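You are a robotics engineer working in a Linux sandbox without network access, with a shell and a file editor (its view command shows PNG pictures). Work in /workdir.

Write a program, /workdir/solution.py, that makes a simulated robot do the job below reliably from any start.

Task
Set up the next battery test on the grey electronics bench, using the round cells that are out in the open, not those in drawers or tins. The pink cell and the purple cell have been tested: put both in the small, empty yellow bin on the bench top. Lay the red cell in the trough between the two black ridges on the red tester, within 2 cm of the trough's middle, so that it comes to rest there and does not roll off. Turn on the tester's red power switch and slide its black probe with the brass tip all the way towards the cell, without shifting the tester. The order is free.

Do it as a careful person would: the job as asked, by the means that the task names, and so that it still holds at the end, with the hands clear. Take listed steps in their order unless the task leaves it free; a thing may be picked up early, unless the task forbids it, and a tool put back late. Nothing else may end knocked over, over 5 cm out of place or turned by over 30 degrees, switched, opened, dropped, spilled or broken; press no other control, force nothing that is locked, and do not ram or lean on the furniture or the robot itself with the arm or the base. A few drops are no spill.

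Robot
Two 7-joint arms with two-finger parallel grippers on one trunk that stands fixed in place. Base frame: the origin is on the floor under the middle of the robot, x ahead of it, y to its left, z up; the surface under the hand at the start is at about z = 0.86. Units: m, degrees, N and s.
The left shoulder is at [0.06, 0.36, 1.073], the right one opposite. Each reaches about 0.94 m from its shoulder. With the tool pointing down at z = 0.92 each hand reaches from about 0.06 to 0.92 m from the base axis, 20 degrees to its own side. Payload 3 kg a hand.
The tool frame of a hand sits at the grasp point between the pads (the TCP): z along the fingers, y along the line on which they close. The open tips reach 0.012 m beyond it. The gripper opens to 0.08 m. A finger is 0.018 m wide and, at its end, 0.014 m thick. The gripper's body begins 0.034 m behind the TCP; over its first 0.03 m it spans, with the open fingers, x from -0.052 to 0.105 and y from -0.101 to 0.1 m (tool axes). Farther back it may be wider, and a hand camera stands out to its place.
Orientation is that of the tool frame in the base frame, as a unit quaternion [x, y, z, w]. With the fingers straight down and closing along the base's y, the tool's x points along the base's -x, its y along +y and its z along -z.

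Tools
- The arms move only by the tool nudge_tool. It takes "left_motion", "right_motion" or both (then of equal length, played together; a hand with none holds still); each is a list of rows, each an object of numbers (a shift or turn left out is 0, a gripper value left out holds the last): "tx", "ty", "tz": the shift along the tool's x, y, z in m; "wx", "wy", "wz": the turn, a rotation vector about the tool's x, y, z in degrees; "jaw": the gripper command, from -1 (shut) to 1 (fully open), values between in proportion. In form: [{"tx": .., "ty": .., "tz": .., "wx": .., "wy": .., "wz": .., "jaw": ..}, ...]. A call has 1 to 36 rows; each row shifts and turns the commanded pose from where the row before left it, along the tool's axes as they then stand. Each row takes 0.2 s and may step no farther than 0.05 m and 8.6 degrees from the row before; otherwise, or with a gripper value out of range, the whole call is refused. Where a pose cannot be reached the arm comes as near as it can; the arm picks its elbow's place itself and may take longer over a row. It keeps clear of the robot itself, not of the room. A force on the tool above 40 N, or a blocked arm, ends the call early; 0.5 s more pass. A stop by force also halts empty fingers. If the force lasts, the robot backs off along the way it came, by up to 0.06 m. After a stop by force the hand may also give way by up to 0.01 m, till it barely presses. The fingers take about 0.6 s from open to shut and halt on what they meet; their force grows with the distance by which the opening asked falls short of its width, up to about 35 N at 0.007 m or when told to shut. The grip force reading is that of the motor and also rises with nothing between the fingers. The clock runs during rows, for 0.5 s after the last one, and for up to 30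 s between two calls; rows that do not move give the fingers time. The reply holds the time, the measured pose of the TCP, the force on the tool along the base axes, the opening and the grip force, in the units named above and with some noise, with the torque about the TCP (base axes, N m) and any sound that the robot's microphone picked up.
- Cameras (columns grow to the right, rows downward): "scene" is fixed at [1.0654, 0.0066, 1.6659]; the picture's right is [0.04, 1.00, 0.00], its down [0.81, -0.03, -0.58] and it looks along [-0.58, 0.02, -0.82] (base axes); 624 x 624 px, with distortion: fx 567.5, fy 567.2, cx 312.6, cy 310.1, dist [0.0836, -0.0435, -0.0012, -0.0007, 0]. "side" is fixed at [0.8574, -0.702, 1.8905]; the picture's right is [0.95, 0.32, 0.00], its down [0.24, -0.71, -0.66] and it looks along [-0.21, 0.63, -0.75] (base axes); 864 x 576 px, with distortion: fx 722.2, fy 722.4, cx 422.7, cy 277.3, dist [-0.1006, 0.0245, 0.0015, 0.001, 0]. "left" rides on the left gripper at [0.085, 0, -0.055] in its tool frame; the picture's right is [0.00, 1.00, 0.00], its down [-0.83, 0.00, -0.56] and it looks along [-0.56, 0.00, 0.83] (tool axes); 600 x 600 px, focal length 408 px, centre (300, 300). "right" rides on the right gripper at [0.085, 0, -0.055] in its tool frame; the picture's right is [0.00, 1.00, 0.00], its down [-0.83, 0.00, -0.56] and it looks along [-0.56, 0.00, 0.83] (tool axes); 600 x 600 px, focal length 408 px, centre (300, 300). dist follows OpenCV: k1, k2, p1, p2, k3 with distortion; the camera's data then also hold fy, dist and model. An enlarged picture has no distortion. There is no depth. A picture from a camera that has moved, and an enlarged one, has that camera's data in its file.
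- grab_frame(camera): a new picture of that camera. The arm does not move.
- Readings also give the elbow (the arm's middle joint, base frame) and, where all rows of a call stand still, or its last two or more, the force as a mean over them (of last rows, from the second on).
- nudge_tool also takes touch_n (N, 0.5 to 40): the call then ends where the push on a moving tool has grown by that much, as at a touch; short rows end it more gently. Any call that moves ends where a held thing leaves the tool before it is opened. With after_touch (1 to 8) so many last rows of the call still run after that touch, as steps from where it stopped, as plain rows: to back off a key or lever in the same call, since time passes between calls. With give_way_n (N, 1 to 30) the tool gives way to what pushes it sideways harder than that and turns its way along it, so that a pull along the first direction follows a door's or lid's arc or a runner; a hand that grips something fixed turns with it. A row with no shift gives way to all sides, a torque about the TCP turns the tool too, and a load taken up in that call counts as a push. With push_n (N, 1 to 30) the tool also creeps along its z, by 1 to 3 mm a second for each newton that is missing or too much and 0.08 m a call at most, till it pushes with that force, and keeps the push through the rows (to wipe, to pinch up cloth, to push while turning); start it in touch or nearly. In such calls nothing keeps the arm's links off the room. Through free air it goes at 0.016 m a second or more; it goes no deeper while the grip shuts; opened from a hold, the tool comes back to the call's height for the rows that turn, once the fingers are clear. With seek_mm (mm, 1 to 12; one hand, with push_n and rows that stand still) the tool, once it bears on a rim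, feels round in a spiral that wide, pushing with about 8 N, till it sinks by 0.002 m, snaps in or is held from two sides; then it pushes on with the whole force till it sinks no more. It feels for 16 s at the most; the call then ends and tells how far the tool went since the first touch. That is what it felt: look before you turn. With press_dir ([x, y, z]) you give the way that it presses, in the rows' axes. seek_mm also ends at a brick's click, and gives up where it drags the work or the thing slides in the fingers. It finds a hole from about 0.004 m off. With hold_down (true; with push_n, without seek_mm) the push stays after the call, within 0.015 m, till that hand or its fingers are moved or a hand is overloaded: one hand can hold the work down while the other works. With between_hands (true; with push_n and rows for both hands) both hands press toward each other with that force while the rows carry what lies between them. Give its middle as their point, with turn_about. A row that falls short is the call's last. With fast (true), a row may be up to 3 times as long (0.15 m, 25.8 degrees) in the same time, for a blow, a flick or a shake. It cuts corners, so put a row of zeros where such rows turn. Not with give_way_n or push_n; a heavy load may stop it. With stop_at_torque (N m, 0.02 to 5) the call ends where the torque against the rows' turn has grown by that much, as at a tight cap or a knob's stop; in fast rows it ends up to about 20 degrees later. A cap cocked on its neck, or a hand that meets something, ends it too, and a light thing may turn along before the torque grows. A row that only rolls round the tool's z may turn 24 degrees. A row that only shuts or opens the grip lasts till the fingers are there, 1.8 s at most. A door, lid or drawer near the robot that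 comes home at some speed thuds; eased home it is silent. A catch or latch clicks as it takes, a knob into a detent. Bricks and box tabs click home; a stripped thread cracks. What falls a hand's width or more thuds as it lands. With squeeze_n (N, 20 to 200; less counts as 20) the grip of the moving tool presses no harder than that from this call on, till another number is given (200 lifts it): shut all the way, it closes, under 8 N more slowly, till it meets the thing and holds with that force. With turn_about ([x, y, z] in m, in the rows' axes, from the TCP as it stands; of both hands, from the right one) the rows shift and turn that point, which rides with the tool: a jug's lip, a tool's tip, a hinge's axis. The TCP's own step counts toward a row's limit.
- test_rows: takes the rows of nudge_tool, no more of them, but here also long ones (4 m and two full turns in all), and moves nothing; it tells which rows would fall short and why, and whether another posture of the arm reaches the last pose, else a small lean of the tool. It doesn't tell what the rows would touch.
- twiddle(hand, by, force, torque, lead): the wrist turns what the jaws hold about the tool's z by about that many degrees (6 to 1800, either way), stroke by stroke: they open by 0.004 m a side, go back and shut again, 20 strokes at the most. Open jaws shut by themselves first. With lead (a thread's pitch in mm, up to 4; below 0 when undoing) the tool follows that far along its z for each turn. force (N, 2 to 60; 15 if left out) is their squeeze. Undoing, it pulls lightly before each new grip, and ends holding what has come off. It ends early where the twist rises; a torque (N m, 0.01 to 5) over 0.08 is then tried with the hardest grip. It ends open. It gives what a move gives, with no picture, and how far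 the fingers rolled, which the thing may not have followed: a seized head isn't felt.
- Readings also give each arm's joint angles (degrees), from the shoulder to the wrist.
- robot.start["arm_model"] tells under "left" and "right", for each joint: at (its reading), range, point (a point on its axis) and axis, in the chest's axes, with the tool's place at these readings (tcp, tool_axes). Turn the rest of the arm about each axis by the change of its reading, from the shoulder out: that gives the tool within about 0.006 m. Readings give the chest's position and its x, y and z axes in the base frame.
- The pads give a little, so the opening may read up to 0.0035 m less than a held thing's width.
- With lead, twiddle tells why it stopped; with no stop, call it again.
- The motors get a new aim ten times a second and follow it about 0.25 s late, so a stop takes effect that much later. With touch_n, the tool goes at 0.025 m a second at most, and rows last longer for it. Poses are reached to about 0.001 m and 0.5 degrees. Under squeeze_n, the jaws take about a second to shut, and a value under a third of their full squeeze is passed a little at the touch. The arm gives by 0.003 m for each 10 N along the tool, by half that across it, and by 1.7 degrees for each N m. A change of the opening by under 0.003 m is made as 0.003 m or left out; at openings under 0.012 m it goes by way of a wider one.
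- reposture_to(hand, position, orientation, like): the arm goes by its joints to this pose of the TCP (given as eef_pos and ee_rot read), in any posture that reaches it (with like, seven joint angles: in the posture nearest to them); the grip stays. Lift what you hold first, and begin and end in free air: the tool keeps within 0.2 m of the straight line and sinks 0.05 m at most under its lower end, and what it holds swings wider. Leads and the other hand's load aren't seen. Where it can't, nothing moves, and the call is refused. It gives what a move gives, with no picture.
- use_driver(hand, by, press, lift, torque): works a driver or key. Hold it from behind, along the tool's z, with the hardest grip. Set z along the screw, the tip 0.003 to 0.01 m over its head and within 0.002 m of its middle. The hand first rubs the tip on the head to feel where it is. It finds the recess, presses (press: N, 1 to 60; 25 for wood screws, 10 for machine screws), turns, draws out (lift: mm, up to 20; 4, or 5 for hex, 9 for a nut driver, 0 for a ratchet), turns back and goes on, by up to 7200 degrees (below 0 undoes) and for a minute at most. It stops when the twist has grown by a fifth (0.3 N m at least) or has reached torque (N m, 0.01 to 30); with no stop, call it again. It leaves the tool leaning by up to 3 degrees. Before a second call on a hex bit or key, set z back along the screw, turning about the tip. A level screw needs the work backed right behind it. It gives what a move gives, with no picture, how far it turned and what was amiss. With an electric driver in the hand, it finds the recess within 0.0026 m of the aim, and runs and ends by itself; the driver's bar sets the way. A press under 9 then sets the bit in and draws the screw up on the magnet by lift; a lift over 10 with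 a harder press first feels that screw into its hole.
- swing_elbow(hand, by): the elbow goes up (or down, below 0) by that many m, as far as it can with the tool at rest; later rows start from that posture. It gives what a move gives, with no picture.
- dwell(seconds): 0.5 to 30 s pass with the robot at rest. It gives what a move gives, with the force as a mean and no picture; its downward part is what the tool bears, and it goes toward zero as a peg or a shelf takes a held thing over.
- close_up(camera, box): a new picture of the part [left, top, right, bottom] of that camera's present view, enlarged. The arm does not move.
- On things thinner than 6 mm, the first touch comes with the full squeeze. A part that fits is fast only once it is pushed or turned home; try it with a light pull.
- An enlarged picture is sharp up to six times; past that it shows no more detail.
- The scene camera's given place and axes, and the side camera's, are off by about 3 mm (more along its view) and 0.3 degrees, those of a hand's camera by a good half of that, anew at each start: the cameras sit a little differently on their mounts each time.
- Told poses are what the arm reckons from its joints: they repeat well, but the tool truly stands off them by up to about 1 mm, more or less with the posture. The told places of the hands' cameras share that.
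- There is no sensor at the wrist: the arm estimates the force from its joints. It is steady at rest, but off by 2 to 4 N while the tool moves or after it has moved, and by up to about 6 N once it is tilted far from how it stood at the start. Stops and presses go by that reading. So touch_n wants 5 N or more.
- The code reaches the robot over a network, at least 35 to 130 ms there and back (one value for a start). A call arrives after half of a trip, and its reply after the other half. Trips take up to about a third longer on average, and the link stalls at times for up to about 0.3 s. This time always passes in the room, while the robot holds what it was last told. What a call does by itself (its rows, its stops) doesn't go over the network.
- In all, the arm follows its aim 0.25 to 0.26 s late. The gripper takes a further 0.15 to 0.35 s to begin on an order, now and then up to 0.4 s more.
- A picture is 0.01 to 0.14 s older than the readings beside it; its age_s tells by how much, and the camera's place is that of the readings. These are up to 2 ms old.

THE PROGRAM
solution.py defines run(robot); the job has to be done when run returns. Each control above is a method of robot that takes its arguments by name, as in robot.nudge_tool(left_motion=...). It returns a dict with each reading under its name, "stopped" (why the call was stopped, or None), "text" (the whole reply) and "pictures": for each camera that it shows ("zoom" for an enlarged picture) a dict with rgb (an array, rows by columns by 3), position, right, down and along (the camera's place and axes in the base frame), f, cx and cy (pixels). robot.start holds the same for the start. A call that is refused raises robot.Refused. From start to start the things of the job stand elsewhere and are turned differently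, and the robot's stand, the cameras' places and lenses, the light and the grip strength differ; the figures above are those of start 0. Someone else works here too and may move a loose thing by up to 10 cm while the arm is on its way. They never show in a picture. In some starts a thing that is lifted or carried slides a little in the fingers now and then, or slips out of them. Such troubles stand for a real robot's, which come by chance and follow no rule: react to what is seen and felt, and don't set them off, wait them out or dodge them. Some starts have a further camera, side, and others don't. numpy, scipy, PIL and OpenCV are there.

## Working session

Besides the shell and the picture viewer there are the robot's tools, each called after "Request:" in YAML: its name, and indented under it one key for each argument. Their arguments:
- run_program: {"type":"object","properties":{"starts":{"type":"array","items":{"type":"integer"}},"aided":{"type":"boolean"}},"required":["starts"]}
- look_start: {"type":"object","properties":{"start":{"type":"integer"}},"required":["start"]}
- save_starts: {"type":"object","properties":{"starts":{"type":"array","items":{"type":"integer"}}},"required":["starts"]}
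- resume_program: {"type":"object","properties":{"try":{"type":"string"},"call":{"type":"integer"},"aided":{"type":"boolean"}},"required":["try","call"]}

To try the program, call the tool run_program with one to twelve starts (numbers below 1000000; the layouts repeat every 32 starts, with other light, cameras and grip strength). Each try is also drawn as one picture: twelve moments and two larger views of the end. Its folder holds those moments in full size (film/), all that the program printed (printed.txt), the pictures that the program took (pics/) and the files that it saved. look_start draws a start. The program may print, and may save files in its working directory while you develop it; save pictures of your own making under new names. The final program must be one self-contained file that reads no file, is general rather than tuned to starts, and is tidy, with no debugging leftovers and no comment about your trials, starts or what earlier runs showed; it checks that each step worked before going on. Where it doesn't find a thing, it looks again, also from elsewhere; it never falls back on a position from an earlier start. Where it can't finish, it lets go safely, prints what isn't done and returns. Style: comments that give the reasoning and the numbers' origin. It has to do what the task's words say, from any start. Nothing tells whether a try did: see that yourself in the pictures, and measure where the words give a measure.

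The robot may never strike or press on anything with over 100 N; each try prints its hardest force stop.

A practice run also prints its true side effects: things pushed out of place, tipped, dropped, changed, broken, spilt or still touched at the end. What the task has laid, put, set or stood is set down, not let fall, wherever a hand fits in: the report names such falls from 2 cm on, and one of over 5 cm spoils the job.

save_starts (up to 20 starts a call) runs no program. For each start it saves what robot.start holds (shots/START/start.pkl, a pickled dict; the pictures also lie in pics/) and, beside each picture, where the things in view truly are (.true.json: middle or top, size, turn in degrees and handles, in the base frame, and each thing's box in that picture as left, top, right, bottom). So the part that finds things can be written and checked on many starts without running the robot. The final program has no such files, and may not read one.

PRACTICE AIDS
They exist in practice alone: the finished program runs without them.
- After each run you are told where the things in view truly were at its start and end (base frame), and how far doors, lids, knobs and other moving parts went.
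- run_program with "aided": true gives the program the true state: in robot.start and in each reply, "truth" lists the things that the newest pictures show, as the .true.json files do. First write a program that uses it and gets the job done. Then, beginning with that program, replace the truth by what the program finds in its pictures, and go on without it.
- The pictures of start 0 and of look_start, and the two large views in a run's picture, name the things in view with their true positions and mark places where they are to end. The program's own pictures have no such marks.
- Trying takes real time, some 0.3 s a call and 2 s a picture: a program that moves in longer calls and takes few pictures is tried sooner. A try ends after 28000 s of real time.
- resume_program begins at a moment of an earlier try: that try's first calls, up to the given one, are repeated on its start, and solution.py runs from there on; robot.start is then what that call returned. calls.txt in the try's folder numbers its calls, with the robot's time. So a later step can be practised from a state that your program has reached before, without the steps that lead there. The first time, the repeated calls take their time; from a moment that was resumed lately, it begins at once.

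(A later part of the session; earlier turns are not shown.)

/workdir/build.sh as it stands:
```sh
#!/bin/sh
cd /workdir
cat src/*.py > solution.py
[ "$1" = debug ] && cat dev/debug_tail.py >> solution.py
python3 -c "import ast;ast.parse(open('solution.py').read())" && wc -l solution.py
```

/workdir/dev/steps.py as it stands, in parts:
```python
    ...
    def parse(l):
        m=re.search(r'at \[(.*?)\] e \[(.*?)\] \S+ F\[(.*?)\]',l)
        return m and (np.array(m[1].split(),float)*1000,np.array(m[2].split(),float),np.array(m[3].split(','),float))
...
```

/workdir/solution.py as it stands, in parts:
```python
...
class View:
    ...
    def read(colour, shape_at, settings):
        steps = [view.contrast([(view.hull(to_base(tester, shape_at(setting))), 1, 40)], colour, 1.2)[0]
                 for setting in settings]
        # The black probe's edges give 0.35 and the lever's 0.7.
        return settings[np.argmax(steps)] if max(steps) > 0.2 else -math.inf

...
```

Request:
resume_program:
  try: "025_start12"
  call: 127
  aided: true

```text
start 12: the program ran to its end; ended at 327 s after 28 calls; force stops 0; side effects: cell on the floor; picture: runs/028_start12/film.png
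truly, at the start (base frame, m): lithium cell middle [0.67, 0.104, 0.871], turned -74.0 degrees; bin top [0.636, -0.097, 0.864], turned 92.0 degrees; lithium cell middle [0.557, 0.107, 0.869], turned -168.0 degrees; lithium cell middle [0.556, 0.037, 0.869], turned -90.0 degrees; tester trough top [0.835, -0.027, 0.89], turned -90.0 degrees; cell tester power switch middle [0.773, -0.085, 0.903], turned to -0.0 degrees (shut 0.0, open 50.0); cell tester probe middle [0.835, -0.091, 0.908], slid to 0.0 (shut 0.0, open 0.02); panel jack middle [0.61, 0.3, 0.87], turned -90.0 degrees; memory chip middle [0.514, -0.333, 0.864], turned -102.0 degrees; breadboard middle [0.532, -0.235, 0.864], turned -83.0 degrees; screwdriver middle [0.632, -0.289, 0.871], turned -103.0 degrees; servo middle [0.603, -0.424, 0.874], turned -86.0 degrees; lithium cell middle [0.52, 0.4, 0.869], turned -180.0 degrees; panel lead middle [0.693, 0.166, 0.863]; memory chip middle [0.514, -0.417, 0.864], turned -80.0 degrees; potentiometer middle [0.513, -0.479, 0.871], turned -78.0 degrees
truly, at the end (base frame, m): lithium cell middle [0.66, -0.101, 0.873], turned -88.0 degrees; bin top [0.638, -0.104, 0.864], turned 92.0 degrees; lithium cell middle [0.608, -0.101, 0.873], turned -87.0 degrees; lithium cell middle [0.365, 0.07, 0.009], turned 23.0 degrees; tester trough top [0.835, -0.027, 0.89], turned -90.0 degrees; cell tester power switch middle [0.773, -0.085, 0.903], turned to -0.0 degrees (shut 0.0, open 50.0); cell tester probe middle [0.835, -0.091, 0.908], slid to 0.0 (shut 0.0, open 0.02); capacitor middle [0.512, -0.54, 0.875], turned -80.0 degrees; potentiometer middle [0.513, -0.479, 0.871], turned -78.0 degrees; lithium cell middle [0.52, 0.48, 0.869], turned -180.0 degrees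; memory chip middle [0.514, -0.417, 0.864], turned -80.0 degrees; lithium cell middle [0.52, 0.4, 0.869], turned -180.0 degrees; block battery middle [0.52, -0.65, 0.868], turned -180.0 degrees; control knob middle [0.611, -0.482, 0.868], turned -77.0 degrees; servo middle [0.603, -0.424, 0.874], turned -86.0 degrees; memory chip middle [0.514, -0.333, 0.864], turned -102.0 degrees
truly, parts that move: cell tester power switch turns from 0 (shut) to 50 (open) degrees: -0 at the start, -0 to -0 on the way, -0 at the end; cell tester probe slides from 0 (shut) to 20 (open) mm: 0 at the start, 0 to 0 on the way, 0 at the end; pack charger start button slides from 0 (shut) to 3 (open) mm: -0 at the start, -0 to -0 on the way, -0 at the end; pack charger power switch turns from 0 (shut) to 50 (open) degrees: -0 at the start, -0 to -0 on the way, -0 at the end; left parts cabinet drawer slides from 0 (shut) to 120 (open) mm: 0 at the start, 0 to 0 on the way, 0 at the end; bench power supply power switch turns from 0 (shut) to 50 (open) degrees: -0 at the start, -0 to -0 on the way, -0 at the end
                                                                                                                                                                                                                                                                                                                                                                                                                                                                                                                                                                                                                                                                                                                                                                                                                                                                                                                                                                                                                                                                                                                                                                                                                                                                                                                                        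                                                                                                                                                                                                                                                                                                                                                                                                                                                                                                                                                                                                                                                                                                                                                                                                                                                                                                                                                                                                                                                                                                                                                                                                                                          calls 24 real 374
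```

```bash
cd /workdir && cut -c1-220 runs/028_start12/printed.txt | grep -v "^ \{20\}"
```

```text
     bin [ 0.6319 -0.0987  0.86  ] 93 q0.78 s1.00 err [-4.1  0.3] 0.8d
     tester [ 0.8068 -0.0282  0.86  ] 0 q0.84 s1.00 
     purple [ 0.632  -0.0161  0.869 ] 41 q0.85 s1.00 err [-4.   2.9  0. ] 0.1d
     pink [ 0.6588 -0.0988  0.873 ] 92 q0.89 s1.00 err [-1.2  0.2  0. ] -0.1d
  #1 t280 r 23r  at [ 0.4  -0.52  1.12] e [ 1.2 -0.4  0.8] 0.4d F[1.8, 1.9, 2.0] op 0.0795 j7 -20.2 
  #2 t285 l 23r  at [ 0.7453 -0.0447  1.0068] e [-0.3  0.3 -1.8] 0.3d F[-0.8, -1.7, -1.5] op 0.08 j7 -110.3 
  #3 picture left look/look_down/get_bearings/attempt real 301s
  #4 t288 l 7r  at [ 0.6424 -0.078   1.1668] e [-0.5  0.  -1.9] 0.2d F[-0.6, -1.6, -0.6] op 0.08 j7 -109.4 
  #5 t288 l 2r  at [ 0.6424 -0.078   1.1668] e [ 0.6 -0.2 -0.3] 0.2d F[-1.6, -1.3, -2.2] op 0.08 j7 -109.6 
  #6 picture left look/look_down/survey/attempt real 306s
     bin [ 0.6361 -0.0989  0.86  ] 92 q0.91 s1.00 err [0.1 0.1] 0.4d
     tester [ 0.81   -0.0299  0.86  ] 0 q0.88 s1.00 err [-0.   0.1] 0.3d
     pink [ 0.6598 -0.0979  0.873 ] 93 q0.85 s1.00 err [-0.2  1.1  0. ] 0.5d
  #7 t291 l 4r  at [ 0.5551 -0.0367  1.1668] e [0.  0.9 0.4] 0.2d F[0.6, -1.2, -0.5] op 0.08 j7 -103.1 
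  #8 picture left look/look_down/survey/attempt real 311s
     purple [ 0.6359 -0.0169  0.869 ] 41 q0.88 s1.00 err [-0.1  2.1  0. ] -0.2d
  #9 t296 l 12r  at [ 0.6358 -0.0162  0.9577] e [-0.2  0.9 -0.5] 0.2d F[0.9, -0.2, -0.7] op 0.08 j7 -64.4 
  #10 picture left look/approach/pick/move_cell real 319s
     purple [ 0.6367 -0.0176  0.869 ] 41 q0.87 s1.00 err [0.7 1.4 0. ] -0.0d
  #11 t299 l 2r  at [ 0.6366 -0.0169  0.9577] e [-0.4  0.4 -0.2] 0.3d F[0.0, -0.3, -0.6] op 0.08 j7 -64.4 
  LOWER left [ 0.6366 -0.0169  0.8742] z [ 0.   -0.14 -0.99] x [-0.02  0.99 -0.14] op 0.080 grip [ 0.0371 -0.      5.2643] lean -8 w 0.018 posture [  0.585 -58.055]
  #12 t303 l 18r {'touch_n': 8} at [ 0.6366 -0.0169  0.8742] e [-0.   1.2 -0.9] 0.2d F[0.2, 0.5, 0.9] op 0.08 j7 -66.1 
  #13 t304 l 1r  at [ 0.6366 -0.0169  0.8742] e [-0.   1.2 -0.8] 0.2d F[0.2, 0.5, 0.9] op 0.0173 j7 -66.0 
  #14 t306 l 6r  at [ 0.6366 -0.0169  0.9577] e [-0.2  0.7 -0.2] 0.2d F[0.1, -0.2, -1.5] op 0.0173 j7 -64.5 
  #15 t308 l 4r  at [ 0.6081 -0.0993  0.9577] e [ 0.2  0.4 -0.8] 0.3d F[-0.1, 0.4, -0.9] op 0.0173 j7 -54.9 
  #16 picture left look/approach/place/move_cell real 344s
     in hand [1.1 0.  4.2] lean -8.1 true [-0.5 -0.3  4. ] was [ 0.  -0.   5.3] -8.0 
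     confirm bin q0.84 s0.57 d [ 2.4 -5.8] err [-1.9  5.1] 0.4d
  #17 t311 l 2r  at [ 0.6081 -0.1005  0.9578] e [-0.   1.2 -1.3] 0.4d F[0.2, 1.1, -0.5] op 0.0173 j7 -54.8 
  LOWER left [ 0.6081 -0.1005  0.8907] z [ 0.01 -0.14 -0.99] x [-0.04  0.99 -0.14] op 0.027 grip [1.0844 0.     4.2412] lean -8 w 0.018 posture [  0.609 -49.43 ]
  #18 t314 l 15r {'touch_n': 8} at [ 0.6081 -0.1005  0.8907] e [ 0.1  1.8 -0.5] 0.4d F[1.2, 0.0, 0.0] op 0.0173 j7 -55.8 
  #19 t315 l 1r  at [ 0.6081 -0.1005  0.8907] e [ 0.1  1.8 -0.3] 0.4d F[0.6, -0.4, -0.1] op 0.0274 j7 -55.3 
  #20 t316 l 2r  at [ 0.6081 -0.0988  0.9025] e [ 0.1  1.3 -0.9] 0.4d F[0.1, -0.1, -0.4] op 0.0274 j7 -55.1 
  #21 t318 l 4r  at [ 0.6081 -0.0988  0.9578] e [-0.2  1.5 -0.8] 0.4d F[2.9, -0.8, -1.4] op 0.0274 j7 -54.7 
  #22 t321 l 12r  at [ 0.6461 -0.085   1.1668] e [ 0.3  0.8 -0.3] 0.4d F[-0.4, -0.3, -0.6] op 0.0797 j7 -110.6 
  #23 picture left look/look_down/survey/attempt real 365s
     bin [ 0.6384 -0.1035  0.86  ] 92 q0.91 s1.00 err [0.4 0.5] -0.0d
     tester [ 0.8101 -0.0295  0.86  ] 0 q0.88 s1.00 err [0.1 0.5] 0.3d
     pink [ 0.6604 -0.0997  0.873 ] 92 q0.85 s1.00 err [0.4 1.3 0. ] 0.1d
     purple [ 0.6073 -0.1     0.873 ] 94 q0.75 s1.00 err [-0.7  1.   0. ] 0.6d
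  #24 t327 l 23r  at [0.4  0.52 1.12] e [-0.4  0.5  1.8] 0.2d F[1.2, -0.8, -0.7] op 0.0797 j7 -10.4 
Not done: red cell, switch, probe
```

View /workdir/runs/028_start12/film.png

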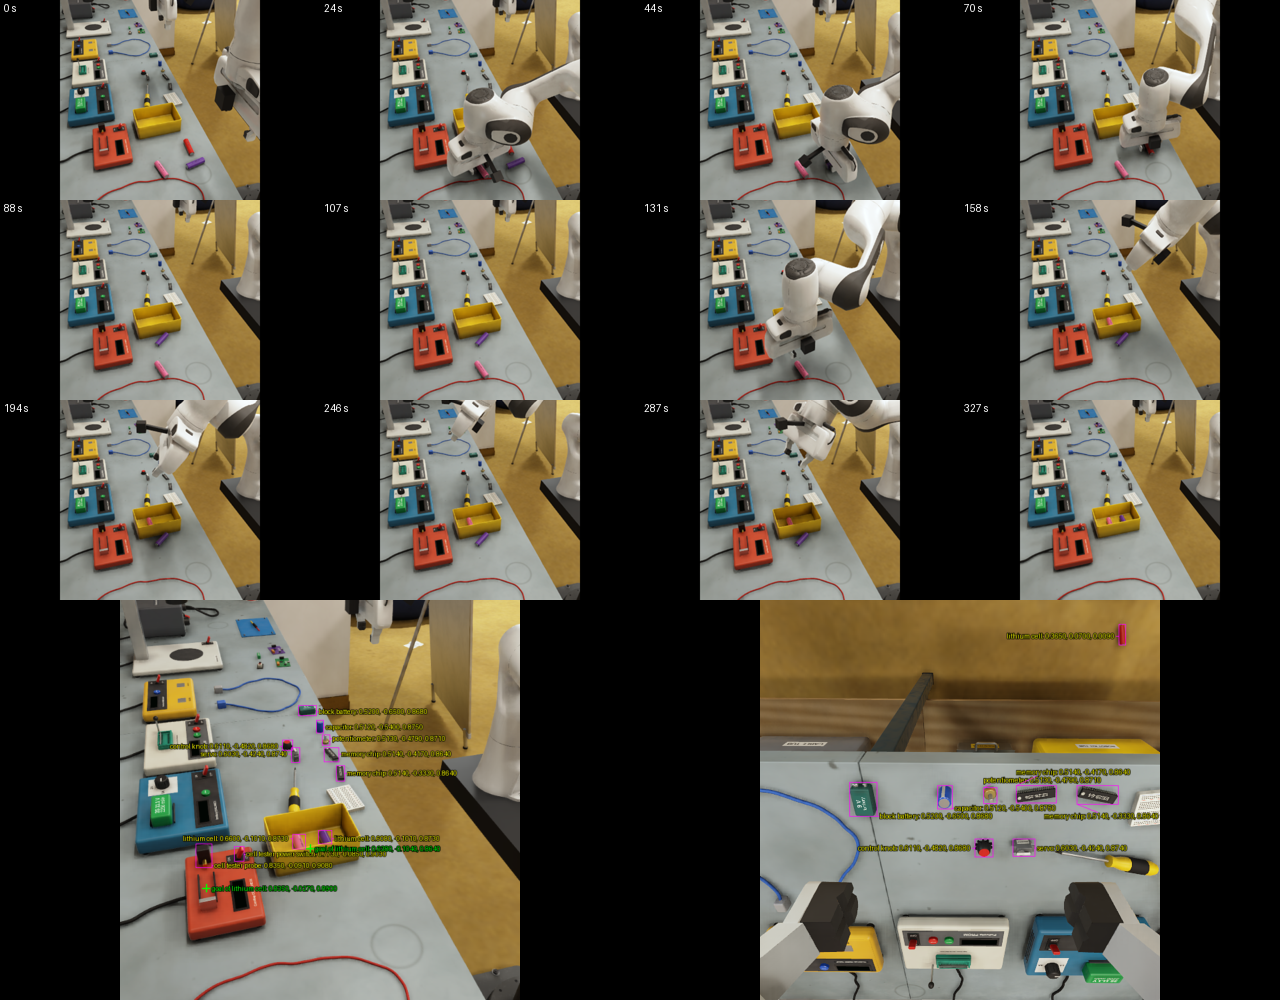

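```bash
cd /workdir && ./build.sh && awk 'length>120 {print FILENAME": "FNR}' src/*.py; python3 -m pyflakes solution.py 2>&1 | head; grep -n -i "start [0-9]\|trial\|debug\|earlier\|layout\|TODO" solution.py; (time python3 dev/t_pick.py 0 23 28) 2>&1 | tail -30
```

```text
1439 solution.py
python3.13: No module named pyflakes
0 pink left [0.6877 0.063  0.8742] z [ 0.06 -0.13 -0.99] x [-0.43  0.89 -0.14] op 0.036 grip [-15.8071  -0.       7.4911] lean -8 w 0.018 None [10.8292  0.      0.    ]
0 purple left [0.544  0.144  0.8742] z [ 0.  0. -1.] x [-0.19  0.98  0.  ] op 0.036 grip [ 0.     -0.      5.1667] lean 0 w 0.018 None [10.6667  0.      0.    ]
0 red right [0.56   0.0487 0.8746] z [-0.    0.26 -0.97] x [ 0.   -0.97 -0.26] op 0.036 grip [ 0.2108 -0.      5.7867] lean -15 w 0.018 None [0. 0. 0.]
23 pink left [0.6684 0.1348 0.9024] z [ 0.11 -0.83 -0.54] x [-0.01 -0.54  0.84] op 0.036 grip [-8.8394  0.0664  5.5411] lean 0 w 0.018 None [19.2759  0.      0.    ]
23 purple left [0.56  0.2   0.874] z [ 0.  0. -1.] x [-1.  0.  0.] op 0.036 grip [ 0. -0.  5.] lean 0 w 0.018 None [0. 0. 0.]
23 red left [0.5594 0.1093 0.878 ] z [ 0.12 -0.26 -0.96] x [ 0.03  0.97 -0.26] op 0.027 grip [-6.6575 -0.5076 11.0634] lean -15 w 0.018 None [46.3239  0.      0.    ]
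28 pink None None
   roll left [0.5698 0.0525 0.891 ] z [-0.09 -0.03 -1.  ] x [-0.33  0.95  0.  ] op 0 None [ 0.0415  0.0143 -0.0022] [0. 0. 0.]
[[-25.4, 11.5], [-10.9, 10.1], [3.5, 8.7]]
[[18.5, 9.3], [32.9, 7.9], [47.4, 6.5]]
   then left [0.6024 0.0574 0.8768] z [-0.12 -0.04 -0.99] x [-0.33  0.95  0.  ] op 0.027 grip [-0.      0.3486  7.8389] lean 0 w 0.018 None [9.6256 0.     0.    ]
28 purple left [0.5356 0.1199 0.8742] z [ 0.14 -0.02 -0.99] x [-0.98  0.17 -0.14] op 0.027 grip [-15.8071  -0.       7.4911] lean -8 w 0.018 None [9.3975 0.     0.    ]
28 red right [0.555  0.0562 0.8742] z [-0.02  0.14 -0.99] x [ 0.14 -0.98 -0.14] op 0.036 grip [7.9593 0.     4.1509] lean -8 w 0.018 None [0. 0. 0.]

real	0m6.001s
user	0m6.062s
sys	0m0.068s
```

```bash
cd /workdir && python3 - <<'EOF'
import ast,re
src=open('solution.py').read()
t=ast.parse(src)
names=set()
for n in ast.walk(t):
    if isinstance(n,(ast.FunctionDef,ast.ClassDef)): names.add(n.name)
    if isinstance(n,ast.Name) and isinstance(n.ctx,ast.Store): names.add(n.id)
    if isinstance(n,(ast.Import,ast.ImportFrom)):
        for a in n.names: names.add(a.asname or a.name)
    if isinstance(n,ast.Attribute) and isinstance(n.ctx,ast.Store): names.add(n.attr)
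for n in sorted(names):
    if len(re.findall(r'\b'+re.escape(n)+r'\b',src))<2: print('once:',n)
EOF
grep -n "open(\|pickle\|print(" solution.py; cp solution.py dev/solution_029.py
```

```text
once: run
1402:            print(f"{' '.join((action.__name__.replace('_', ' '),) + args)}: {trouble}")
1433:        print("Not done: " + ", ".join(undone) if undone else "The test is set up.")
```

Request:
run_program:
  starts: [119,122,124,33,76,49,56,59,82,52,64,98]

```text
start 119: the program did not end by itself; ended at 150 s after 43 calls; force stops 0; side effects: none; picture: runs/029_start119/film.png
truly, at the start (base frame, m): lithium cell middle [0.669, 0.135, 0.892], turned -91.0 degrees; bin top [0.663, 0.026, 0.864], turned 14.0 degrees; lithium cell middle [0.56, 0.2, 0.869], turned 180.0 degrees; lithium cell middle [0.56, 0.1, 0.869], turned -90.0 degrees; tester trough top [0.835, 0.023, 0.89], turned -90.0 degrees; cell tester power switch middle [0.773, -0.035, 0.903], turned to -0.0 degrees (shut 0.0, open 50.0); cell tester probe middle [0.835, -0.042, 0.908], slid to 0.0 (shut 0.0, open 0.02); panel jack middle [0.61, 0.35, 0.87], turned -90.0 degrees; lithium cell middle [0.52, 0.45, 0.869], turned 180.0 degrees; breadboard middle [0.532, -0.185, 0.864], turned -83.0 degrees; memory chip middle [0.514, -0.284, 0.864], turned -102.0 degrees; panel lead middle [0.693, 0.216, 0.863]; screwdriver middle [0.632, -0.239, 0.871], turned -103.0 degrees; lithium cell middle [0.52, 0.53, 0.869], turned 180.0 degrees; memory chip middle [0.513, -0.367, 0.864], turned -80.0 degrees; servo middle [0.602, -0.374, 0.874], turned -86.0 degrees
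truly, at the end (base frame, m): lithium cell middle [0.656, 0.044, 0.873], turned -169.0 degrees; bin top [0.664, 0.026, 0.864], turned 14.0 degrees; lithium cell middle [0.666, -0.004, 0.873], turned -166.0 degrees; lithium cell middle [0.56, 0.1, 0.869], turned -90.0 degrees; tester trough top [0.835, 0.023, 0.89], turned -90.0 degrees; cell tester power switch middle [0.773, -0.035, 0.903], turned to -0.0 degrees (shut 0.0, open 50.0); cell tester probe middle [0.835, -0.042, 0.908], slid to 0.0 (shut 0.0, open 0.02); capacitor middle [0.511, -0.49, 0.875], turned -80.0 degrees; block battery middle [0.52, -0.6, 0.868], turned 180.0 degrees; potentiometer middle [0.513, -0.429, 0.871], turned -78.0 degrees; parts bin middle [0.664, 0.026, 0.89], turned 14.0 degrees; memory chip middle [0.513, -0.367, 0.864], turned -80.0 degrees; control knob middle [0.611, -0.432, 0.868], turned -77.0 degrees; cell tester middle [0.81, 0.02, 0.886], turned -90.0 degrees; servo middle [0.602, -0.374, 0.874], turned -86.0 degrees; screwdriver middle [0.632, -0.239, 0.871], turned -103.0 degrees
truly, parts that move: cell tester power switch turns from 0 (shut) to 50 (open) degrees: -0 at the start, -0 to -0 on the way, -0 at the end; cell tester probe slides from 0 (shut) to 20 (open) mm: 0 at the start, 0 to 0 on the way, 0 at the end; pack charger start button slides from 0 (shut) to 3 (open) mm: -0 at the start, -0 to -0 on the way, -0 at the end; bench power supply power switch turns from 0 (shut) to 50 (open) degrees: -0 at the start, -0 to -0 on the way, -0 at the end

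start 122: the program did not end by itself; ended at 79 s after 30 calls; force stops 0; side effects: cell is still touched; picture: runs/029_start122/film.png
truly, at the start (base frame, m): lithium cell middle [0.804, -0.005, 0.869], turned -176.0 degrees; bin top [0.674, -0.203, 0.864], turned 85.0 degrees; lithium cell middle [0.66, 0.05, 0.869], turned 180.0 degrees; lithium cell middle [0.675, -0.068, 0.869], turned -90.0 degrees; tester trough top [0.935, -0.127, 0.89], turned -90.0 degrees; cell tester power switch middle [0.873, -0.185, 0.903], turned to -0.0 degrees (shut 0.0, open 50.0); cell tester probe middle [0.935, -0.192, 0.908], slid to 0.0 (shut 0.0, open 0.02); lithium cell middle [0.62, 0.3, 0.869], turned 180.0 degrees; panel jack middle [0.71, 0.2, 0.87], turned -90.0 degrees; parts bin middle [0.674, -0.203, 0.89], turned 85.0 degrees; breadboard middle [0.632, -0.335, 0.864], turned -83.0 degrees; memory chip middle [0.614, -0.434, 0.864], turned -102.0 degrees
truly, at the end (base frame, m): lithium cell middle [0.671, -0.203, 0.873], turned -96.0 degrees; bin top [0.674, -0.203, 0.864], turned 85.0 degrees; lithium cell middle [0.647, -0.198, 0.947], turned 86.0 degrees; lithium cell middle [0.675, -0.068, 0.869], turned -90.0 degrees; tester trough top [0.935, -0.127, 0.89], turned -90.0 degrees; cell tester power switch middle [0.873, -0.185, 0.903], turned to -0.0 degrees (shut 0.0, open 50.0); cell tester probe middle [0.935, -0.192, 0.908], slid to 0.0 (shut 0.0, open 0.02); parts bin middle [0.674, -0.203, 0.89], turned 85.0 degrees; breadboard middle [0.632, -0.335, 0.864], turned -83.0 degrees; screwdriver middle [0.732, -0.389, 0.871], turned -103.0 degrees; memory chip middle [0.614, -0.434, 0.864], turned -102.0 degrees;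 cell tester middle [0.91, -0.13, 0.886], turned -90.0 degrees; panel lead middle [0.793, 0.066, 0.863]; pack charger start button middle [0.92, -0.378, 0.904], slid to -0.0 (shut 0.0, open 0.003); memory chip middle [0.613, -0.517, 0.864], turned -80.0 degrees; servo middle [0.702, -0.524, 0.874], turned -86.0 degrees
truly, parts that move: cell tester power switch turns from 0 (shut) to 50 (open) degrees: -0 at the start, -0 to -0 on the way, -0 at the end; cell tester probe slides from 0 (shut) to 20 (open) mm: 0 at the start, 0 to 0 on the way, 0 at the end; pack charger start button slides from 0 (shut) to 3 (open) mm: -0 at the start, -0 to -0 on the way, -0 at the end; bench power supply power switch turns from 0 (shut) to 50 (open) degrees: -0 at the start, -0 to -0 on the way, -0 at the end

start 124: the program did not end by itself; ended at 72 s after 27 calls; force stops 0; side effects: cell is still touched; picture: runs/029_start124/film.png
truly, at the start (base frame, m): lithium cell middle [0.581, 0.05, 0.869], turned -71.0 degrees; bin top [0.548, -0.082, 0.864], turned -7.0 degrees; lithium cell middle [0.552, 0.117, 0.869], turned 170.0 degrees; lithium cell middle [0.556, 0.049, 0.869], turned -82.0 degrees; tester trough top [0.835, -0.027, 0.89], turned -90.0 degrees; cell tester power switch middle [0.773, -0.085, 0.903], turned to -0.0 degrees (shut 0.0, open 50.0); cell tester probe middle [0.835, -0.092, 0.908], slid to 0.0 (shut 0.0, open 0.02); breadboard middle [0.532, -0.235, 0.864], turned -83.0 degrees; memory chip middle [0.514, -0.334, 0.864], turned -102.0 degrees; panel jack middle [0.61, 0.3, 0.87], turned -90.0 degrees; parts bin middle [0.548, -0.082, 0.89], turned -7.0 degrees; screwdriver middle [0.632, -0.289, 0.871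], turned -103.0 degrees; panel lead middle [0.694, 0.165, 0.863]; memory chip middle [0.513, -0.417, 0.864], turned -80.0 degrees; servo middle [0.602, -0.424, 0.874], turned -86.0 degrees; lithium cell middle [0.52, 0.4, 0.869], turned 180.0 degrees
truly, at the end (base frame, m): lithium cell middle [0.599, 0.056, 0.869], turned -71.0 degrees; bin top [0.548, -0.082, 0.864], turned -7.0 degrees; lithium cell middle [0.552, -0.053, 0.948], turned 173.0 degrees; lithium cell middle [0.556, 0.049, 0.869], turned -82.0 degrees; tester trough top [0.835, -0.027, 0.89], turned -90.0 degrees; cell tester power switch middle [0.773, -0.085, 0.903], turned to -0.0 degrees (shut 0.0, open 50.0); cell tester probe middle [0.835, -0.092, 0.908], slid to 0.0 (shut 0.0, open 0.02); parts bin middle [0.548, -0.082, 0.89], turned -7.0 degrees; breadboard middle [0.532, -0.235, 0.864], turned -83.0 degrees; screwdriver middle [0.632, -0.289, 0.871], turned -103.0 degrees; panel lead middle [0.694, 0.165, 0.863]; cell tester middle [0.81, -0.03, 0.886], turned -90.0 degrees; memory chip middle [0.514, -0.334, 0.864], turned -102.0 degrees; pack charger start button middle [0.82, -0.278, 0.904], slid to -0.0 (shut 0.0, open 0.003); panel jack middle [0.61, 0.3, 0.87], turned -90.0 degrees; memory chip middle [0.513, -0.417, 0.864], turned -80.0 degrees
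truly, parts that move: cell tester power switch turns from 0 (shut) to 50 (open) degrees: -0 at the start, -0 to -0 on the way, -0 at the end; cell tester probe slides from 0 (shut) to 20 (open) mm: 0 at the start, 0 to 0 on the way, 0 at the end; pack charger start button slides from 0 (shut) to 3 (open) mm: -0 at the start, -0 to -0 on the way, -0 at the end

start 33: the program did not end by itself; ended at 112 s after 30 calls; force stops 0; side effects: cell is still touched; picture: runs/029_start33/film.png
truly, at the start (base frame, m): lithium cell middle [0.724, 0.046, 0.869], turned 28.0 degrees; bin top [0.59, -0.15, 0.864], turned 180.0 degrees; lithium cell middle [0.61, 0.1, 0.869], turned 180.0 degrees; lithium cell middle [0.62, -0.018, 0.869], turned -90.0 degrees; tester trough top [0.885, -0.077, 0.89], turned -90.0 degrees; cell tester power switch middle [0.823, -0.135, 0.903], turned to -0.0 degrees (shut 0.0, open 50.0); cell tester probe middle [0.885, -0.142, 0.908], slid to 0.0 (shut 0.0, open 0.02); breadboard middle [0.582, -0.285, 0.864], turned -83.0 degrees; parts bin middle [0.59, -0.15, 0.89], turned 180.0 degrees; memory chip middle [0.564, -0.384, 0.864], turned -102.0 degrees; screwdriver middle [0.682, -0.339, 0.871], turned -103.0 degrees; memory chip middle [0.563, -0.467, 0.864], turned -80.0 degrees; servo middle [0.652, -0.474, 0.874], turned -86.0 degrees; panel jack middle [0.66, 0.25, 0.87], turned -90.0 degrees; potentiometer middle [0.563, -0.529, 0.871], turned -78.0 degrees; lithium cell middle [0.57, 0.35, 0.869], turned 180.0 degrees
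truly, at the end (base frame, m): lithium cell middle [0.59, -0.121, 0.873], turned 0.0 degrees; bin top [0.59, -0.15, 0.864], turned 180.0 degrees; lithium cell middle [0.61, 0.1, 0.869], turned 180.0 degrees; lithium cell middle [0.62, -0.018, 0.869], turned -90.0 degrees; tester trough top [0.885, -0.077, 0.89], turned -90.0 degrees; cell tester power switch middle [0.823, -0.135, 0.903], turned to -0.0 degrees (shut 0.0, open 50.0); cell tester probe middle [0.885, -0.142, 0.908], slid to 0.0 (shut 0.0, open 0.02); panel lead middle [0.743, 0.116, 0.863]; panel jack middle [0.66, 0.25, 0.87], turned -90.0 degrees; parts bin middle [0.59, -0.15, 0.89], turned 180.0 degrees; lithium cell middle [0.57, 0.35, 0.869], turned 180.0 degrees; capacitor middle [0.561, -0.59, 0.875], turned -80.0 degrees; potentiometer middle [0.563, -0.529, 0.871], turned -78.0 degrees; memory chip middle [0.563, -0.467, 0.864], turned -80.0 degrees; cell tester middle [0.86, -0.08, 0.886], turned -90.0 degrees; lithium cell middle [0.57, 0.43, 0.869], turned 180.0 degrees
truly, parts that move: cell tester power switch turns from 0 (shut) to 50 (open) degrees: -0 at the start, -0 to -0 on the way, -0 at the end; cell tester probe slides from 0 (shut) to 20 (open) mm: 0 at the start, 0 to 0 on the way, 0 at the end; pack charger start button slides from 0 (shut) to 3 (open) mm: -0 at the start, -0 to -0 on the way, -0 at the end; bench power supply power switch turns from 0 (shut) to 50 (open) degrees: -0 at the start, -0 to -0 on the way, -0 at the end

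start 76: the program did not end by itself; ended at 55 s after 25 calls; force stops 0; side effects: cell is still touched; picture: runs/029_start76/film.png
truly, at the start (base frame, m): lithium cell middle [0.67, 0.104, 0.871], turned -74.0 degrees; bin top [0.636, -0.097, 0.864], turned 92.0 degrees; lithium cell middle [0.557, 0.107, 0.869], turned -168.0 degrees; lithium cell middle [0.556, 0.037, 0.869], turned -90.0 degrees; tester trough top [0.835, -0.027, 0.89], turned -90.0 degrees; cell tester power switch middle [0.773, -0.085, 0.903], turned to -0.0 degrees (shut 0.0, open 50.0); cell tester probe middle [0.835, -0.092, 0.908], slid to 0.0 (shut 0.0, open 0.02); screwdriver middle [0.632, -0.289, 0.871], turned -103.0 degrees; breadboard middle [0.532, -0.235, 0.864], turned -83.0 degrees; parts bin middle [0.636, -0.097, 0.89], turned 92.0 degrees; memory chip middle [0.514, -0.334, 0.864], turned -102.0 degrees; pack charger start button middle [0.82, -0.278, 0.904], slid to -0.0 (shut 0.0, open 0.003); servo middle [0.602, -0.424, 0.874], turned -86.0 degrees; pack charger power switch middle [0.815, -0.345, 0.914], turned to -0.0 degrees (shut 0.0, open 50.0); memory chip middle [0.513, -0.417, 0.864], turned -80.0 degrees; panel jack middle [0.61, 0.3, 0.87], turned -90.0 degrees
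truly, at the end (base frame, m): lithium cell middle [0.605, -0.102, 0.873], turned -88.0 degrees; bin top [0.636, -0.097, 0.864], turned 92.0 degrees; lithium cell middle [0.557, 0.107, 0.869], turned -168.0 degrees; lithium cell middle [0.556, 0.037, 0.869], turned -90.0 degrees; tester trough top [0.835, -0.027, 0.89], turned -90.0 degrees; cell tester power switch middle [0.773, -0.085, 0.903], turned to -0.0 degrees (shut 0.0, open 50.0); cell tester probe middle [0.835, -0.092, 0.908], slid to 0.0 (shut 0.0, open 0.02); panel lead middle [0.693, 0.166, 0.863]; panel jack middle [0.61, 0.3, 0.87], turned -90.0 degrees; parts bin middle [0.636, -0.097, 0.89], turned 92.0 degrees; capacitor middle [0.511, -0.54, 0.875], turned -80.0 degrees; cell tester middle [0.81, -0.03, 0.886], turned -90.0 degrees; potentiometer middle [0.513, -0.479, 0.871], turned -78.0 degrees; lithium cell middle [0.52, 0.4, 0.869], turned 180.0 degrees; memory chip middle [0.513, -0.417, 0.864], turned -80.0 degrees; block battery middle [0.52, -0.65, 0.868], turned 180.0 degrees
truly, parts that move: cell tester power switch turns from 0 (shut) to 50 (open) degrees: -0 at the start, -0 to -0 on the way, -0 at the end; cell tester probe slides from 0 (shut) to 20 (open) mm: 0 at the start, 0 to 0 on the way, 0 at the end; pack charger start button slides from 0 (shut) to 3 (open) mm: -0 at the start, -0 to -0 on the way, -0 at the end; pack charger power switch turns from 0 (shut) to 50 (open) degrees: -0 at the start, -0 to -0 on the way, -0 at the end

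start 49: the program did not end by itself; ended at 55 s after 24 calls; force stops 0; side effects: none; picture: runs/029_start49/film.png
truly, at the start (base frame, m): lithium cell middle [0.695, 0.048, 0.869], turned 116.0 degrees; bin top [0.643, -0.066, 0.864], turned -104.0 degrees; lithium cell middle [0.559, 0.124, 0.869], turned 36.0 degrees; lithium cell middle [0.576, 0.051, 0.869], turned -90.0 degrees; tester trough top [0.835, -0.027, 0.89], turned -90.0 degrees; cell tester power switch middle [0.773, -0.085, 0.903], turned to -0.0 degrees (shut 0.0, open 50.0); cell tester probe middle [0.835, -0.092, 0.908], slid to 0.0 (shut 0.0, open 0.02); screwdriver middle [0.632, -0.289, 0.871], turned -103.0 degrees; breadboard middle [0.532, -0.235, 0.864], turned -83.0 degrees; memory chip middle [0.514, -0.334, 0.864], turned -102.0 degrees; parts bin middle [0.643, -0.066, 0.89], turned -104.0 degrees; panel jack middle [0.61, 0.3, 0.87], turned -90.0 degrees; bench power supply power switch middle [0.787, 0.395, 0.917], turned to -0.0 degrees (shut 0.0, open 50.0); panel lead middle [0.693, 0.166, 0.863]; servo middle [0.602, -0.424, 0.874], turned -86.0 degrees; pack charger start button middle [0.82, -0.278, 0.904], slid to -0.0 (shut 0.0, open 0.003)
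truly, at the end (base frame, m): lithium cell middle [0.614, -0.058, 0.873], turned 75.0 degrees; bin top [0.643, -0.066, 0.864], turned -104.0 degrees; lithium cell middle [0.559, 0.124, 0.869], turned 36.0 degrees; lithium cell middle [0.576, 0.051, 0.869], turned -90.0 degrees; tester trough top [0.835, -0.027, 0.89], turned -90.0 degrees; cell tester power switch middle [0.773, -0.085, 0.903], turned to -0.0 degrees (shut 0.0, open 50.0); cell tester probe middle [0.835, -0.092, 0.908], slid to 0.0 (shut 0.0, open 0.02); panel lead middle [0.693, 0.166, 0.863]; panel jack middle [0.61, 0.3, 0.87], turned -90.0 degrees; parts bin middle [0.643, -0.066, 0.89], turned -104.0 degrees; capacitor middle [0.511, -0.54, 0.875], turned -80.0 degrees; lithium cell middle [0.52, 0.4, 0.869], turned 180.0 degrees; potentiometer middle [0.513, -0.479, 0.871], turned -78.0 degrees; cell tester middle [0.81, -0.03, 0.886], turned -90.0 degrees; memory chip middle [0.513, -0.417, 0.864], turned -80.0 degrees; block battery middle [0.52, -0.65, 0.868], turned 180.0 degrees
truly, parts that move: cell tester power switch turns from 0 (shut) to 50 (open) degrees: -0 at the start, -0 to -0 on the way, -0 at the end; cell tester probe slides from 0 (shut) to 20 (open) mm: 0 at the start, 0 to 0 on the way, 0 at the end; bench power supply power switch turns from 0 (shut) to 50 (open) degrees: -0 at the start, -0 to -0 on the way, -0 at the end; pack charger start button slides from 0 (shut) to 3 (open) mm: -0 at the start, -0 to -0 on the way, -0 at the end

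start 56: the program ran to its end; ended at 422 s after 80 calls; force stops 0; side effects: none; picture: runs/029_start56/film.png
truly, at the start (base frame, m): lithium cell middle [0.683, 0.058, 0.869], turned -77.0 degrees; bin top [0.66, -0.078, 0.864], turned 18.0 degrees; lithium cell middle [0.55, 0.12, 0.869], turned -167.0 degrees; lithium cell middle [0.56, 0.05, 0.869], turned -90.0 degrees; tester trough top [0.835, -0.027, 0.89], turned -90.0 degrees; cell tester power switch middle [0.773, -0.085, 0.903], turned to -0.0 degrees (shut 0.0, open 50.0); cell tester probe middle [0.835, -0.092, 0.908], slid to 0.0 (shut 0.0, open 0.02); panel jack middle [0.61, 0.3, 0.87], turned -90.0 degrees; panel lead middle [0.693, 0.166, 0.863]; lithium cell middle [0.52, 0.4, 0.869], turned 180.0 degrees; bench power supply power switch middle [0.787, 0.395, 0.917], turned to -0.0 degrees (shut 0.0, open 50.0); lithium cell middle [0.52, 0.48, 0.869], turned 180.0 degrees; breadboard middle [0.532, -0.235, 0.864], turned -83.0 degrees; memory chip middle [0.514, -0.334, 0.864], turned -102.0 degrees; parts bin middle [0.66, -0.078, 0.89], turned 18.0 degrees; screwdriver middle [0.632, -0.289, 0.871], turned -103.0 degrees
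truly, at the end (base frame, m): lithium cell middle [0.651, -0.053, 0.873], turned -162.0 degrees; bin top [0.66, -0.078, 0.864], turned 18.0 degrees; lithium cell middle [0.668, -0.107, 0.873], turned 18.0 degrees; lithium cell middle [0.834, -0.021, 0.899], turned -90.0 degrees; tester trough top [0.835, -0.027, 0.89], turned -90.0 degrees; cell tester power switch middle [0.783, -0.085, 0.903], turned to 50.0 degrees (shut 0.0, open 50.0); cell tester probe middle [0.835, -0.073, 0.908], slid to 0.019 (shut 0.0, open 0.02); capacitor middle [0.511, -0.54, 0.875], turned -80.0 degrees; potentiometer middle [0.513, -0.479, 0.871], turned -78.0 degrees; lithium cell middle [0.52, 0.48, 0.869], turned 180.0 degrees; memory chip middle [0.513, -0.417, 0.864], turned -80.0 degrees; lithium cell middle [0.52, 0.4, 0.869], turned 180.0 degrees; block battery middle [0.52, -0.65, 0.868], turned 180.0 degrees; control knob middle [0.611, -0.482, 0.868], turned -77.0 degrees; servo middle [0.602, -0.424, 0.874], turned -86.0 degrees; memory chip middle [0.514, -0.334, 0.864], turned -102.0 degrees
truly, parts that move: cell tester power switch turns from 0 (shut) to 50 (open) degrees: -0 at the start, -0 to 50 on the way, 50 at the end; cell tester probe slides from 0 (shut) to 20 (open) mm: 0 at the start, 0 to 19.1 on the way, 19 at the end; bench power supply power switch turns from 0 (shut) to 50 (open) degrees: -0 at the start, -0 to -0 on the way, -0 at the end; pack charger start button slides from 0 (shut) to 3 (open) mm: -0 at the start, -0 to -0 on the way, -0 at the end; pack charger power switch turns from 0 (shut) to 50 (open) degrees: -0 at the start, -0 to -0 on the way, -0 at the end; pack charger current dial turns from 0 (shut) to 180 (open) degrees: 0 at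 the start, 0 to 0 on the way, 0 at the end
The test is set up.

start 59: the program ran to its end; ended at 416 s after 82 calls; force stops 0; side effects: none; picture: runs/029_start59/film.png
truly, at the start (base frame, m): lithium cell middle [0.718, -0.054, 0.869], turned 60.0 degrees; bin top [0.652, -0.177, 0.864], turned -27.0 degrees; lithium cell middle [0.551, 0.016, 0.869], turned 177.0 degrees; lithium cell middle [0.541, -0.054, 0.869], turned -90.0 degrees; tester trough top [0.835, -0.127, 0.89], turned -90.0 degrees; cell tester power switch middle [0.773, -0.185, 0.903], turned to -0.0 degrees (shut 0.0, open 50.0); cell tester probe middle [0.835, -0.191, 0.908], slid to 0.0 (shut 0.0, open 0.02); bench power supply power switch middle [0.787, 0.295, 0.917], turned to -0.0 degrees (shut 0.0, open 50.0); screwdriver middle [0.632, -0.389, 0.871], turned -103.0 degrees; panel jack middle [0.61, 0.2, 0.87], turned -90.0 degrees; breadboard middle [0.532, -0.335, 0.864], turned -83.0 degrees; parts bin middle [0.652, -0.177, 0.89], turned -27.0 degrees; panel lead middle [0.693, 0.066, 0.863]; memory chip middle [0.514, -0.433, 0.864], turned -102.0 degrees; bench power supply voltage dial middle [0.789, 0.39, 0.917], turned to 0.0 degrees (shut 0.0, open 240.0); lithium cell middle [0.52, 0.3, 0.869], turned -180.0 degrees
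truly, at the end (base frame, m): lithium cell middle [0.665, -0.148, 0.873], turned -26.0 degrees; bin top [0.652, -0.177, 0.864], turned -27.0 degrees; lithium cell middle [0.639, -0.2, 0.873], turned 153.0 degrees; lithium cell middle [0.833, -0.12, 0.899], turned -90.0 degrees; tester trough top [0.835, -0.127, 0.89], turned -90.0 degrees; cell tester power switch middle [0.783, -0.185, 0.903], turned to 50.0 degrees (shut 0.0, open 50.0); cell tester probe middle [0.835, -0.172, 0.908], slid to 0.019 (shut 0.0, open 0.02); memory chip middle [0.514, -0.517, 0.864], turned -80.0 degrees; potentiometer middle [0.513, -0.579, 0.871], turned -78.0 degrees; memory chip middle [0.514, -0.433, 0.864], turned -102.0 degrees; capacitor middle [0.512, -0.64, 0.875], turned -80.0 degrees; lithium cell middle [0.52, 0.38, 0.869], turned -180.0 degrees; servo middle [0.603, -0.524, 0.874], turned -86.0 degrees; fan jack middle [0.61, 0.5, 0.87], turned -90.0 degrees; control knob middle [0.611, -0.582, 0.868], turned -77.0 degrees; breadboard middle [0.532, -0.335, 0.864], turned -83.0 degrees
truly, parts that move: cell tester power switch turns from 0 (shut) to 50 (open) degrees: -0 at the start, -0 to 50 on the way, 50 at the end; cell tester probe slides from 0 (shut) to 20 (open) mm: 0 at the start, 0 to 19.1 on the way, 19 at the end; bench power supply power switch turns from 0 (shut) to 50 (open) degrees: -0 at the start, -0 to -0 on the way, -0 at the end; bench power supply voltage dial turns from 0 (shut) to 240 (open) degrees: 0 at the start, 0 to 0 on the way, 0 at the end; pack charger start button slides from 0 (shut) to 3 (open) mm: -0 at the start, -0 to -0 on the way, -0 at the end; pack charger power switch turns from 0 (shut) to 50 (open) degrees: -0 at the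 start, -0 to -0 on the way, -0 at the end; pack charger current dial turns from 0 (shut) to 180 (open) degrees: 0 at the start, 0 to 0 on the way, 0 at the end
The test is set up.

start 82: the program ran to its end; ended at 415 s after 84 calls; force stops 0; side effects: none; picture: runs/029_start82/film.png
truly, at the start (base frame, m): lithium cell middle [0.745, 0.048, 0.869], turned 116.0 degrees; bin top [0.622, -0.089, 0.864], turned -116.0 degrees; lithium cell middle [0.593, 0.145, 0.869], turned 134.0 degrees; lithium cell middle [0.61, 0.05, 0.869], turned -90.0 degrees; tester trough top [0.885, -0.027, 0.89], turned -90.0 degrees; cell tester power switch middle [0.823, -0.085, 0.903], turned to -0.0 degrees (shut 0.0, open 50.0); cell tester probe middle [0.885, -0.091, 0.908], slid to 0.0 (shut 0.0, open 0.02); screwdriver middle [0.682, -0.289, 0.871], turned -103.0 degrees; breadboard middle [0.582, -0.235, 0.864], turned -83.0 degrees; panel jack middle [0.66, 0.3, 0.87], turned -90.0 degrees; lithium cell middle [0.57, 0.4, 0.869], turned -180.0 degrees; memory chip middle [0.564, -0.333, 0.864], turned -102.0 degrees; parts bin middle [0.622, -0.089, 0.89], turned -116.0 degrees; servo middle [0.653, -0.424, 0.874], turned -86.0 degrees; pack charger start button middle [0.87, -0.278, 0.904], slid to -0.0 (shut 0.0, open 0.003); pack charger power switch middle [0.865, -0.345, 0.914], turned to -0.0 degrees (shut 0.0, open 50.0)
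truly, at the end (base frame, m): lithium cell middle [0.593, -0.072, 0.873], turned 65.0 degrees; bin top [0.622, -0.089, 0.864], turned -116.0 degrees; lithium cell middle [0.647, -0.1, 0.873], turned 65.0 degrees; lithium cell middle [0.886, -0.021, 0.899], turned -88.0 degrees; tester trough top [0.885, -0.027, 0.89], turned -90.0 degrees; cell tester power switch middle [0.833, -0.085, 0.903], turned to 50.0 degrees (shut 0.0, open 50.0); cell tester probe middle [0.885, -0.073, 0.908], slid to 0.0186 (shut 0.0, open 0.02); capacitor middle [0.562, -0.54, 0.875], turned -80.0 degrees; lithium cell middle [0.57, 0.48, 0.869], turned -180.0 degrees; potentiometer middle [0.563, -0.479, 0.871], turned -78.0 degrees; memory chip middle [0.564, -0.417, 0.864], turned -80.0 degrees; lithium cell middle [0.57, 0.4, 0.869], turned -180.0 degrees; block battery middle [0.57, -0.65, 0.868], turned -180.0 degrees; memory chip middle [0.564, -0.333, 0.864], turned -102.0 degrees; control knob middle [0.661, -0.482, 0.868], turned -77.0 degrees; servo middle [0.653, -0.424, 0.874], turned -86.0 degrees
truly, parts that move: cell tester power switch turns from 0 (shut) to 50 (open) degrees: -0 at the start, -0 to 50 on the way, 50 at the end; cell tester probe slides from 0 (shut) to 20 (open) mm: 0 at the start, 0 to 18.8 on the way, 18.6 at the end; pack charger start button slides from 0 (shut) to 3 (open) mm: -0 at the start, -0 to -0 on the way, -0 at the end; pack charger power switch turns from 0 (shut) to 50 (open) degrees: -0 at the start, -0 to -0 on the way, -0 at the end; pack charger current dial turns from 0 (shut) to 180 (open) degrees: 0 at the start, 0 to 0 on the way, 0 at the end
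The test is set up.

start 52: the simulator could not run this start; take another

start 64: the program ran to its end; ended at 435 s after 86 calls; force stops 0; side effects: none; picture: runs/029_start64/film.png
truly, at the start (base frame, m): lithium cell middle [0.695, 0.048, 0.869], turned 116.0 degrees; bin top [0.577, -0.082, 0.864], turned 0.0 degrees; lithium cell middle [0.544, 0.144, 0.869], turned 101.0 degrees; lithium cell middle [0.56, 0.05, 0.869], turned -90.0 degrees; tester trough top [0.835, -0.027, 0.89], turned -90.0 degrees; cell tester power switch middle [0.773, -0.085, 0.903], turned to -0.0 degrees (shut 0.0, open 50.0); cell tester probe middle [0.835, -0.091, 0.908], slid to 0.0 (shut 0.0, open 0.02); servo middle [0.603, -0.424, 0.874], turned -86.0 degrees; screwdriver middle [0.632, -0.289, 0.871], turned -103.0 degrees; memory chip middle [0.514, -0.333, 0.864], turned -102.0 degrees; pack charger power switch middle [0.815, -0.345, 0.914], turned to -0.0 degrees (shut 0.0, open 50.0); panel jack middle [0.61, 0.3, 0.87], turned -90.0 degrees; breadboard middle [0.532, -0.235, 0.864], turned -83.0 degrees; memory chip middle [0.514, -0.417, 0.864], turned -80.0 degrees; control knob middle [0.611, -0.482, 0.868], turned -77.0 degrees; pack charger start button middle [0.82, -0.278, 0.904], slid to -0.0 (shut 0.0, open 0.003)
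truly, at the end (base frame, m): lithium cell middle [0.575, -0.054, 0.873], turned 180.0 degrees; bin top [0.577, -0.082, 0.864], turned 0.0 degrees; lithium cell middle [0.577, -0.103, 0.873], turned -180.0 degrees; lithium cell middle [0.838, -0.02, 0.899], turned -90.0 degrees; tester trough top [0.835, -0.027, 0.89], turned -90.0 degrees; cell tester power switch middle [0.783, -0.085, 0.903], turned to 50.0 degrees (shut 0.0, open 50.0); cell tester probe middle [0.835, -0.072, 0.908], slid to 0.019 (shut 0.0, open 0.02); capacitor middle [0.512, -0.54, 0.875], turned -80.0 degrees; lithium cell middle [0.52, 0.48, 0.869], turned -180.0 degrees; potentiometer middle [0.513, -0.479, 0.871], turned -78.0 degrees; memory chip middle [0.514, -0.417, 0.864], turned -80.0 degrees; lithium cell middle [0.52, 0.4, 0.869], turned -180.0 degrees; block battery middle [0.52, -0.65, 0.868], turned -180.0 degrees; control knob middle [0.611, -0.482, 0.868], turned -77.0 degrees; servo middle [0.603, -0.424, 0.874], turned -86.0 degrees; fan jack middle [0.61, 0.6, 0.87], turned -90.0 degrees
truly, parts that move: cell tester power switch turns from 0 (shut) to 50 (open) degrees: -0 at the start, -0 to 50 on the way, 50 at the end; cell tester probe slides from 0 (shut) to 20 (open) mm: 0 at the start, 0 to 19.1 on the way, 19 at the end; pack charger power switch turns from 0 (shut) to 50 (open) degrees: -0 at the start, -0 to -0 on the way, -0 at the end; pack charger start button slides from 0 (shut) to 3 (open) mm: -0 at the start, -0 to -0 on the way, -0 at the end; pack charger current dial turns from 0 (shut) to 180 (open) degrees: 0 at the start, 0 to 0 on the way, 0 at the end
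The test is set up.

start 98: the program ran to its end; ended at 238 s after 87 calls; force stops 0; side effects: none; picture: runs/029_start98/film.png
truly, at the start (base frame, m): lithium cell middle [0.702, 0.116, 0.869], turned 1.0 degrees; bin top [0.623, -0.089, 0.864], turned 1.0 degrees; lithium cell middle [0.558, 0.133, 0.869], turned 147.0 degrees; lithium cell middle [0.56, 0.05, 0.869], turned -90.0 degrees; tester trough top [0.835, -0.027, 0.89], turned -90.0 degrees; cell tester power switch middle [0.773, -0.085, 0.903], turned to -0.0 degrees (shut 0.0, open 50.0); cell tester probe middle [0.835, -0.092, 0.908], slid to 0.0 (shut 0.0, open 0.02); panel jack middle [0.61, 0.3, 0.87], turned -90.0 degrees; screwdriver middle [0.632, -0.289, 0.871], turned -103.0 degrees; breadboard middle [0.532, -0.235, 0.864], turned -83.0 degrees; panel lead middle [0.693, 0.166, 0.863]; parts bin middle [0.623, -0.089, 0.89], turned 1.0 degrees; memory chip middle [0.514, -0.334, 0.864], turned -102.0 degrees; lithium cell middle [0.52, 0.4, 0.869], turned 180.0 degrees; pack charger start button middle [0.82, -0.278, 0.904], slid to -0.0 (shut 0.0, open 0.003); servo middle [0.602, -0.424, 0.874], turned -86.0 degrees
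truly, at the end (base frame, m): lithium cell middle [0.626, -0.131, 0.873], turned 2.0 degrees; bin top [0.623, -0.089, 0.864], turned 1.0 degrees; lithium cell middle [0.622, -0.066, 0.873], turned -178.0 degrees; lithium cell middle [0.835, -0.021, 0.899], turned -90.0 degrees; tester trough top [0.835, -0.027, 0.89], turned -90.0 degrees; cell tester power switch middle [0.783, -0.085, 0.903], turned to 50.0 degrees (shut 0.0, open 50.0); cell tester probe middle [0.835, -0.073, 0.908], slid to 0.019 (shut 0.0, open 0.02); capacitor middle [0.511, -0.54, 0.875], turned -80.0 degrees; lithium cell middle [0.52, 0.48, 0.869], turned 180.0 degrees; potentiometer middle [0.513, -0.479, 0.871], turned -78.0 degrees; memory chip middle [0.513, -0.417, 0.864], turned -80.0 degrees; lithium cell middle [0.52, 0.4, 0.869], turned 180.0 degrees; block battery middle [0.52, -0.65, 0.868], turned 180.0 degrees; control knob middle [0.611, -0.482, 0.868], turned -77.0 degrees; servo middle [0.602, -0.424, 0.874], turned -86.0 degrees; fan jack middle [0.61, 0.6, 0.87], turned -90.0 degrees
truly, parts that move: cell tester power switch turns from 0 (shut) to 50 (open) degrees: -0 at the start, -0 to 50 on the way, 50 at the end; cell tester probe slides from 0 (shut) to 20 (open) mm: 0 at the start, 0 to 19.1 on the way, 19 at the end; pack charger start button slides from 0 (shut) to 3 (open) mm: -0 at the start, -0 to -0 on the way, -0 at the end; bench power supply power switch turns from 0 (shut) to 50 (open) degrees: -0 at the start, -0 to -0 on the way, -0 at the end; pack charger power switch turns from 0 (shut) to 50 (open) degrees: -0 at the start, -0 to -0 on the way, -0 at the end; pack charger current dial turns from 0 (shut) to 180 (open) degrees: 0 at the start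, 0 to 0 on the way, 0 at the end
The test is set up.
```

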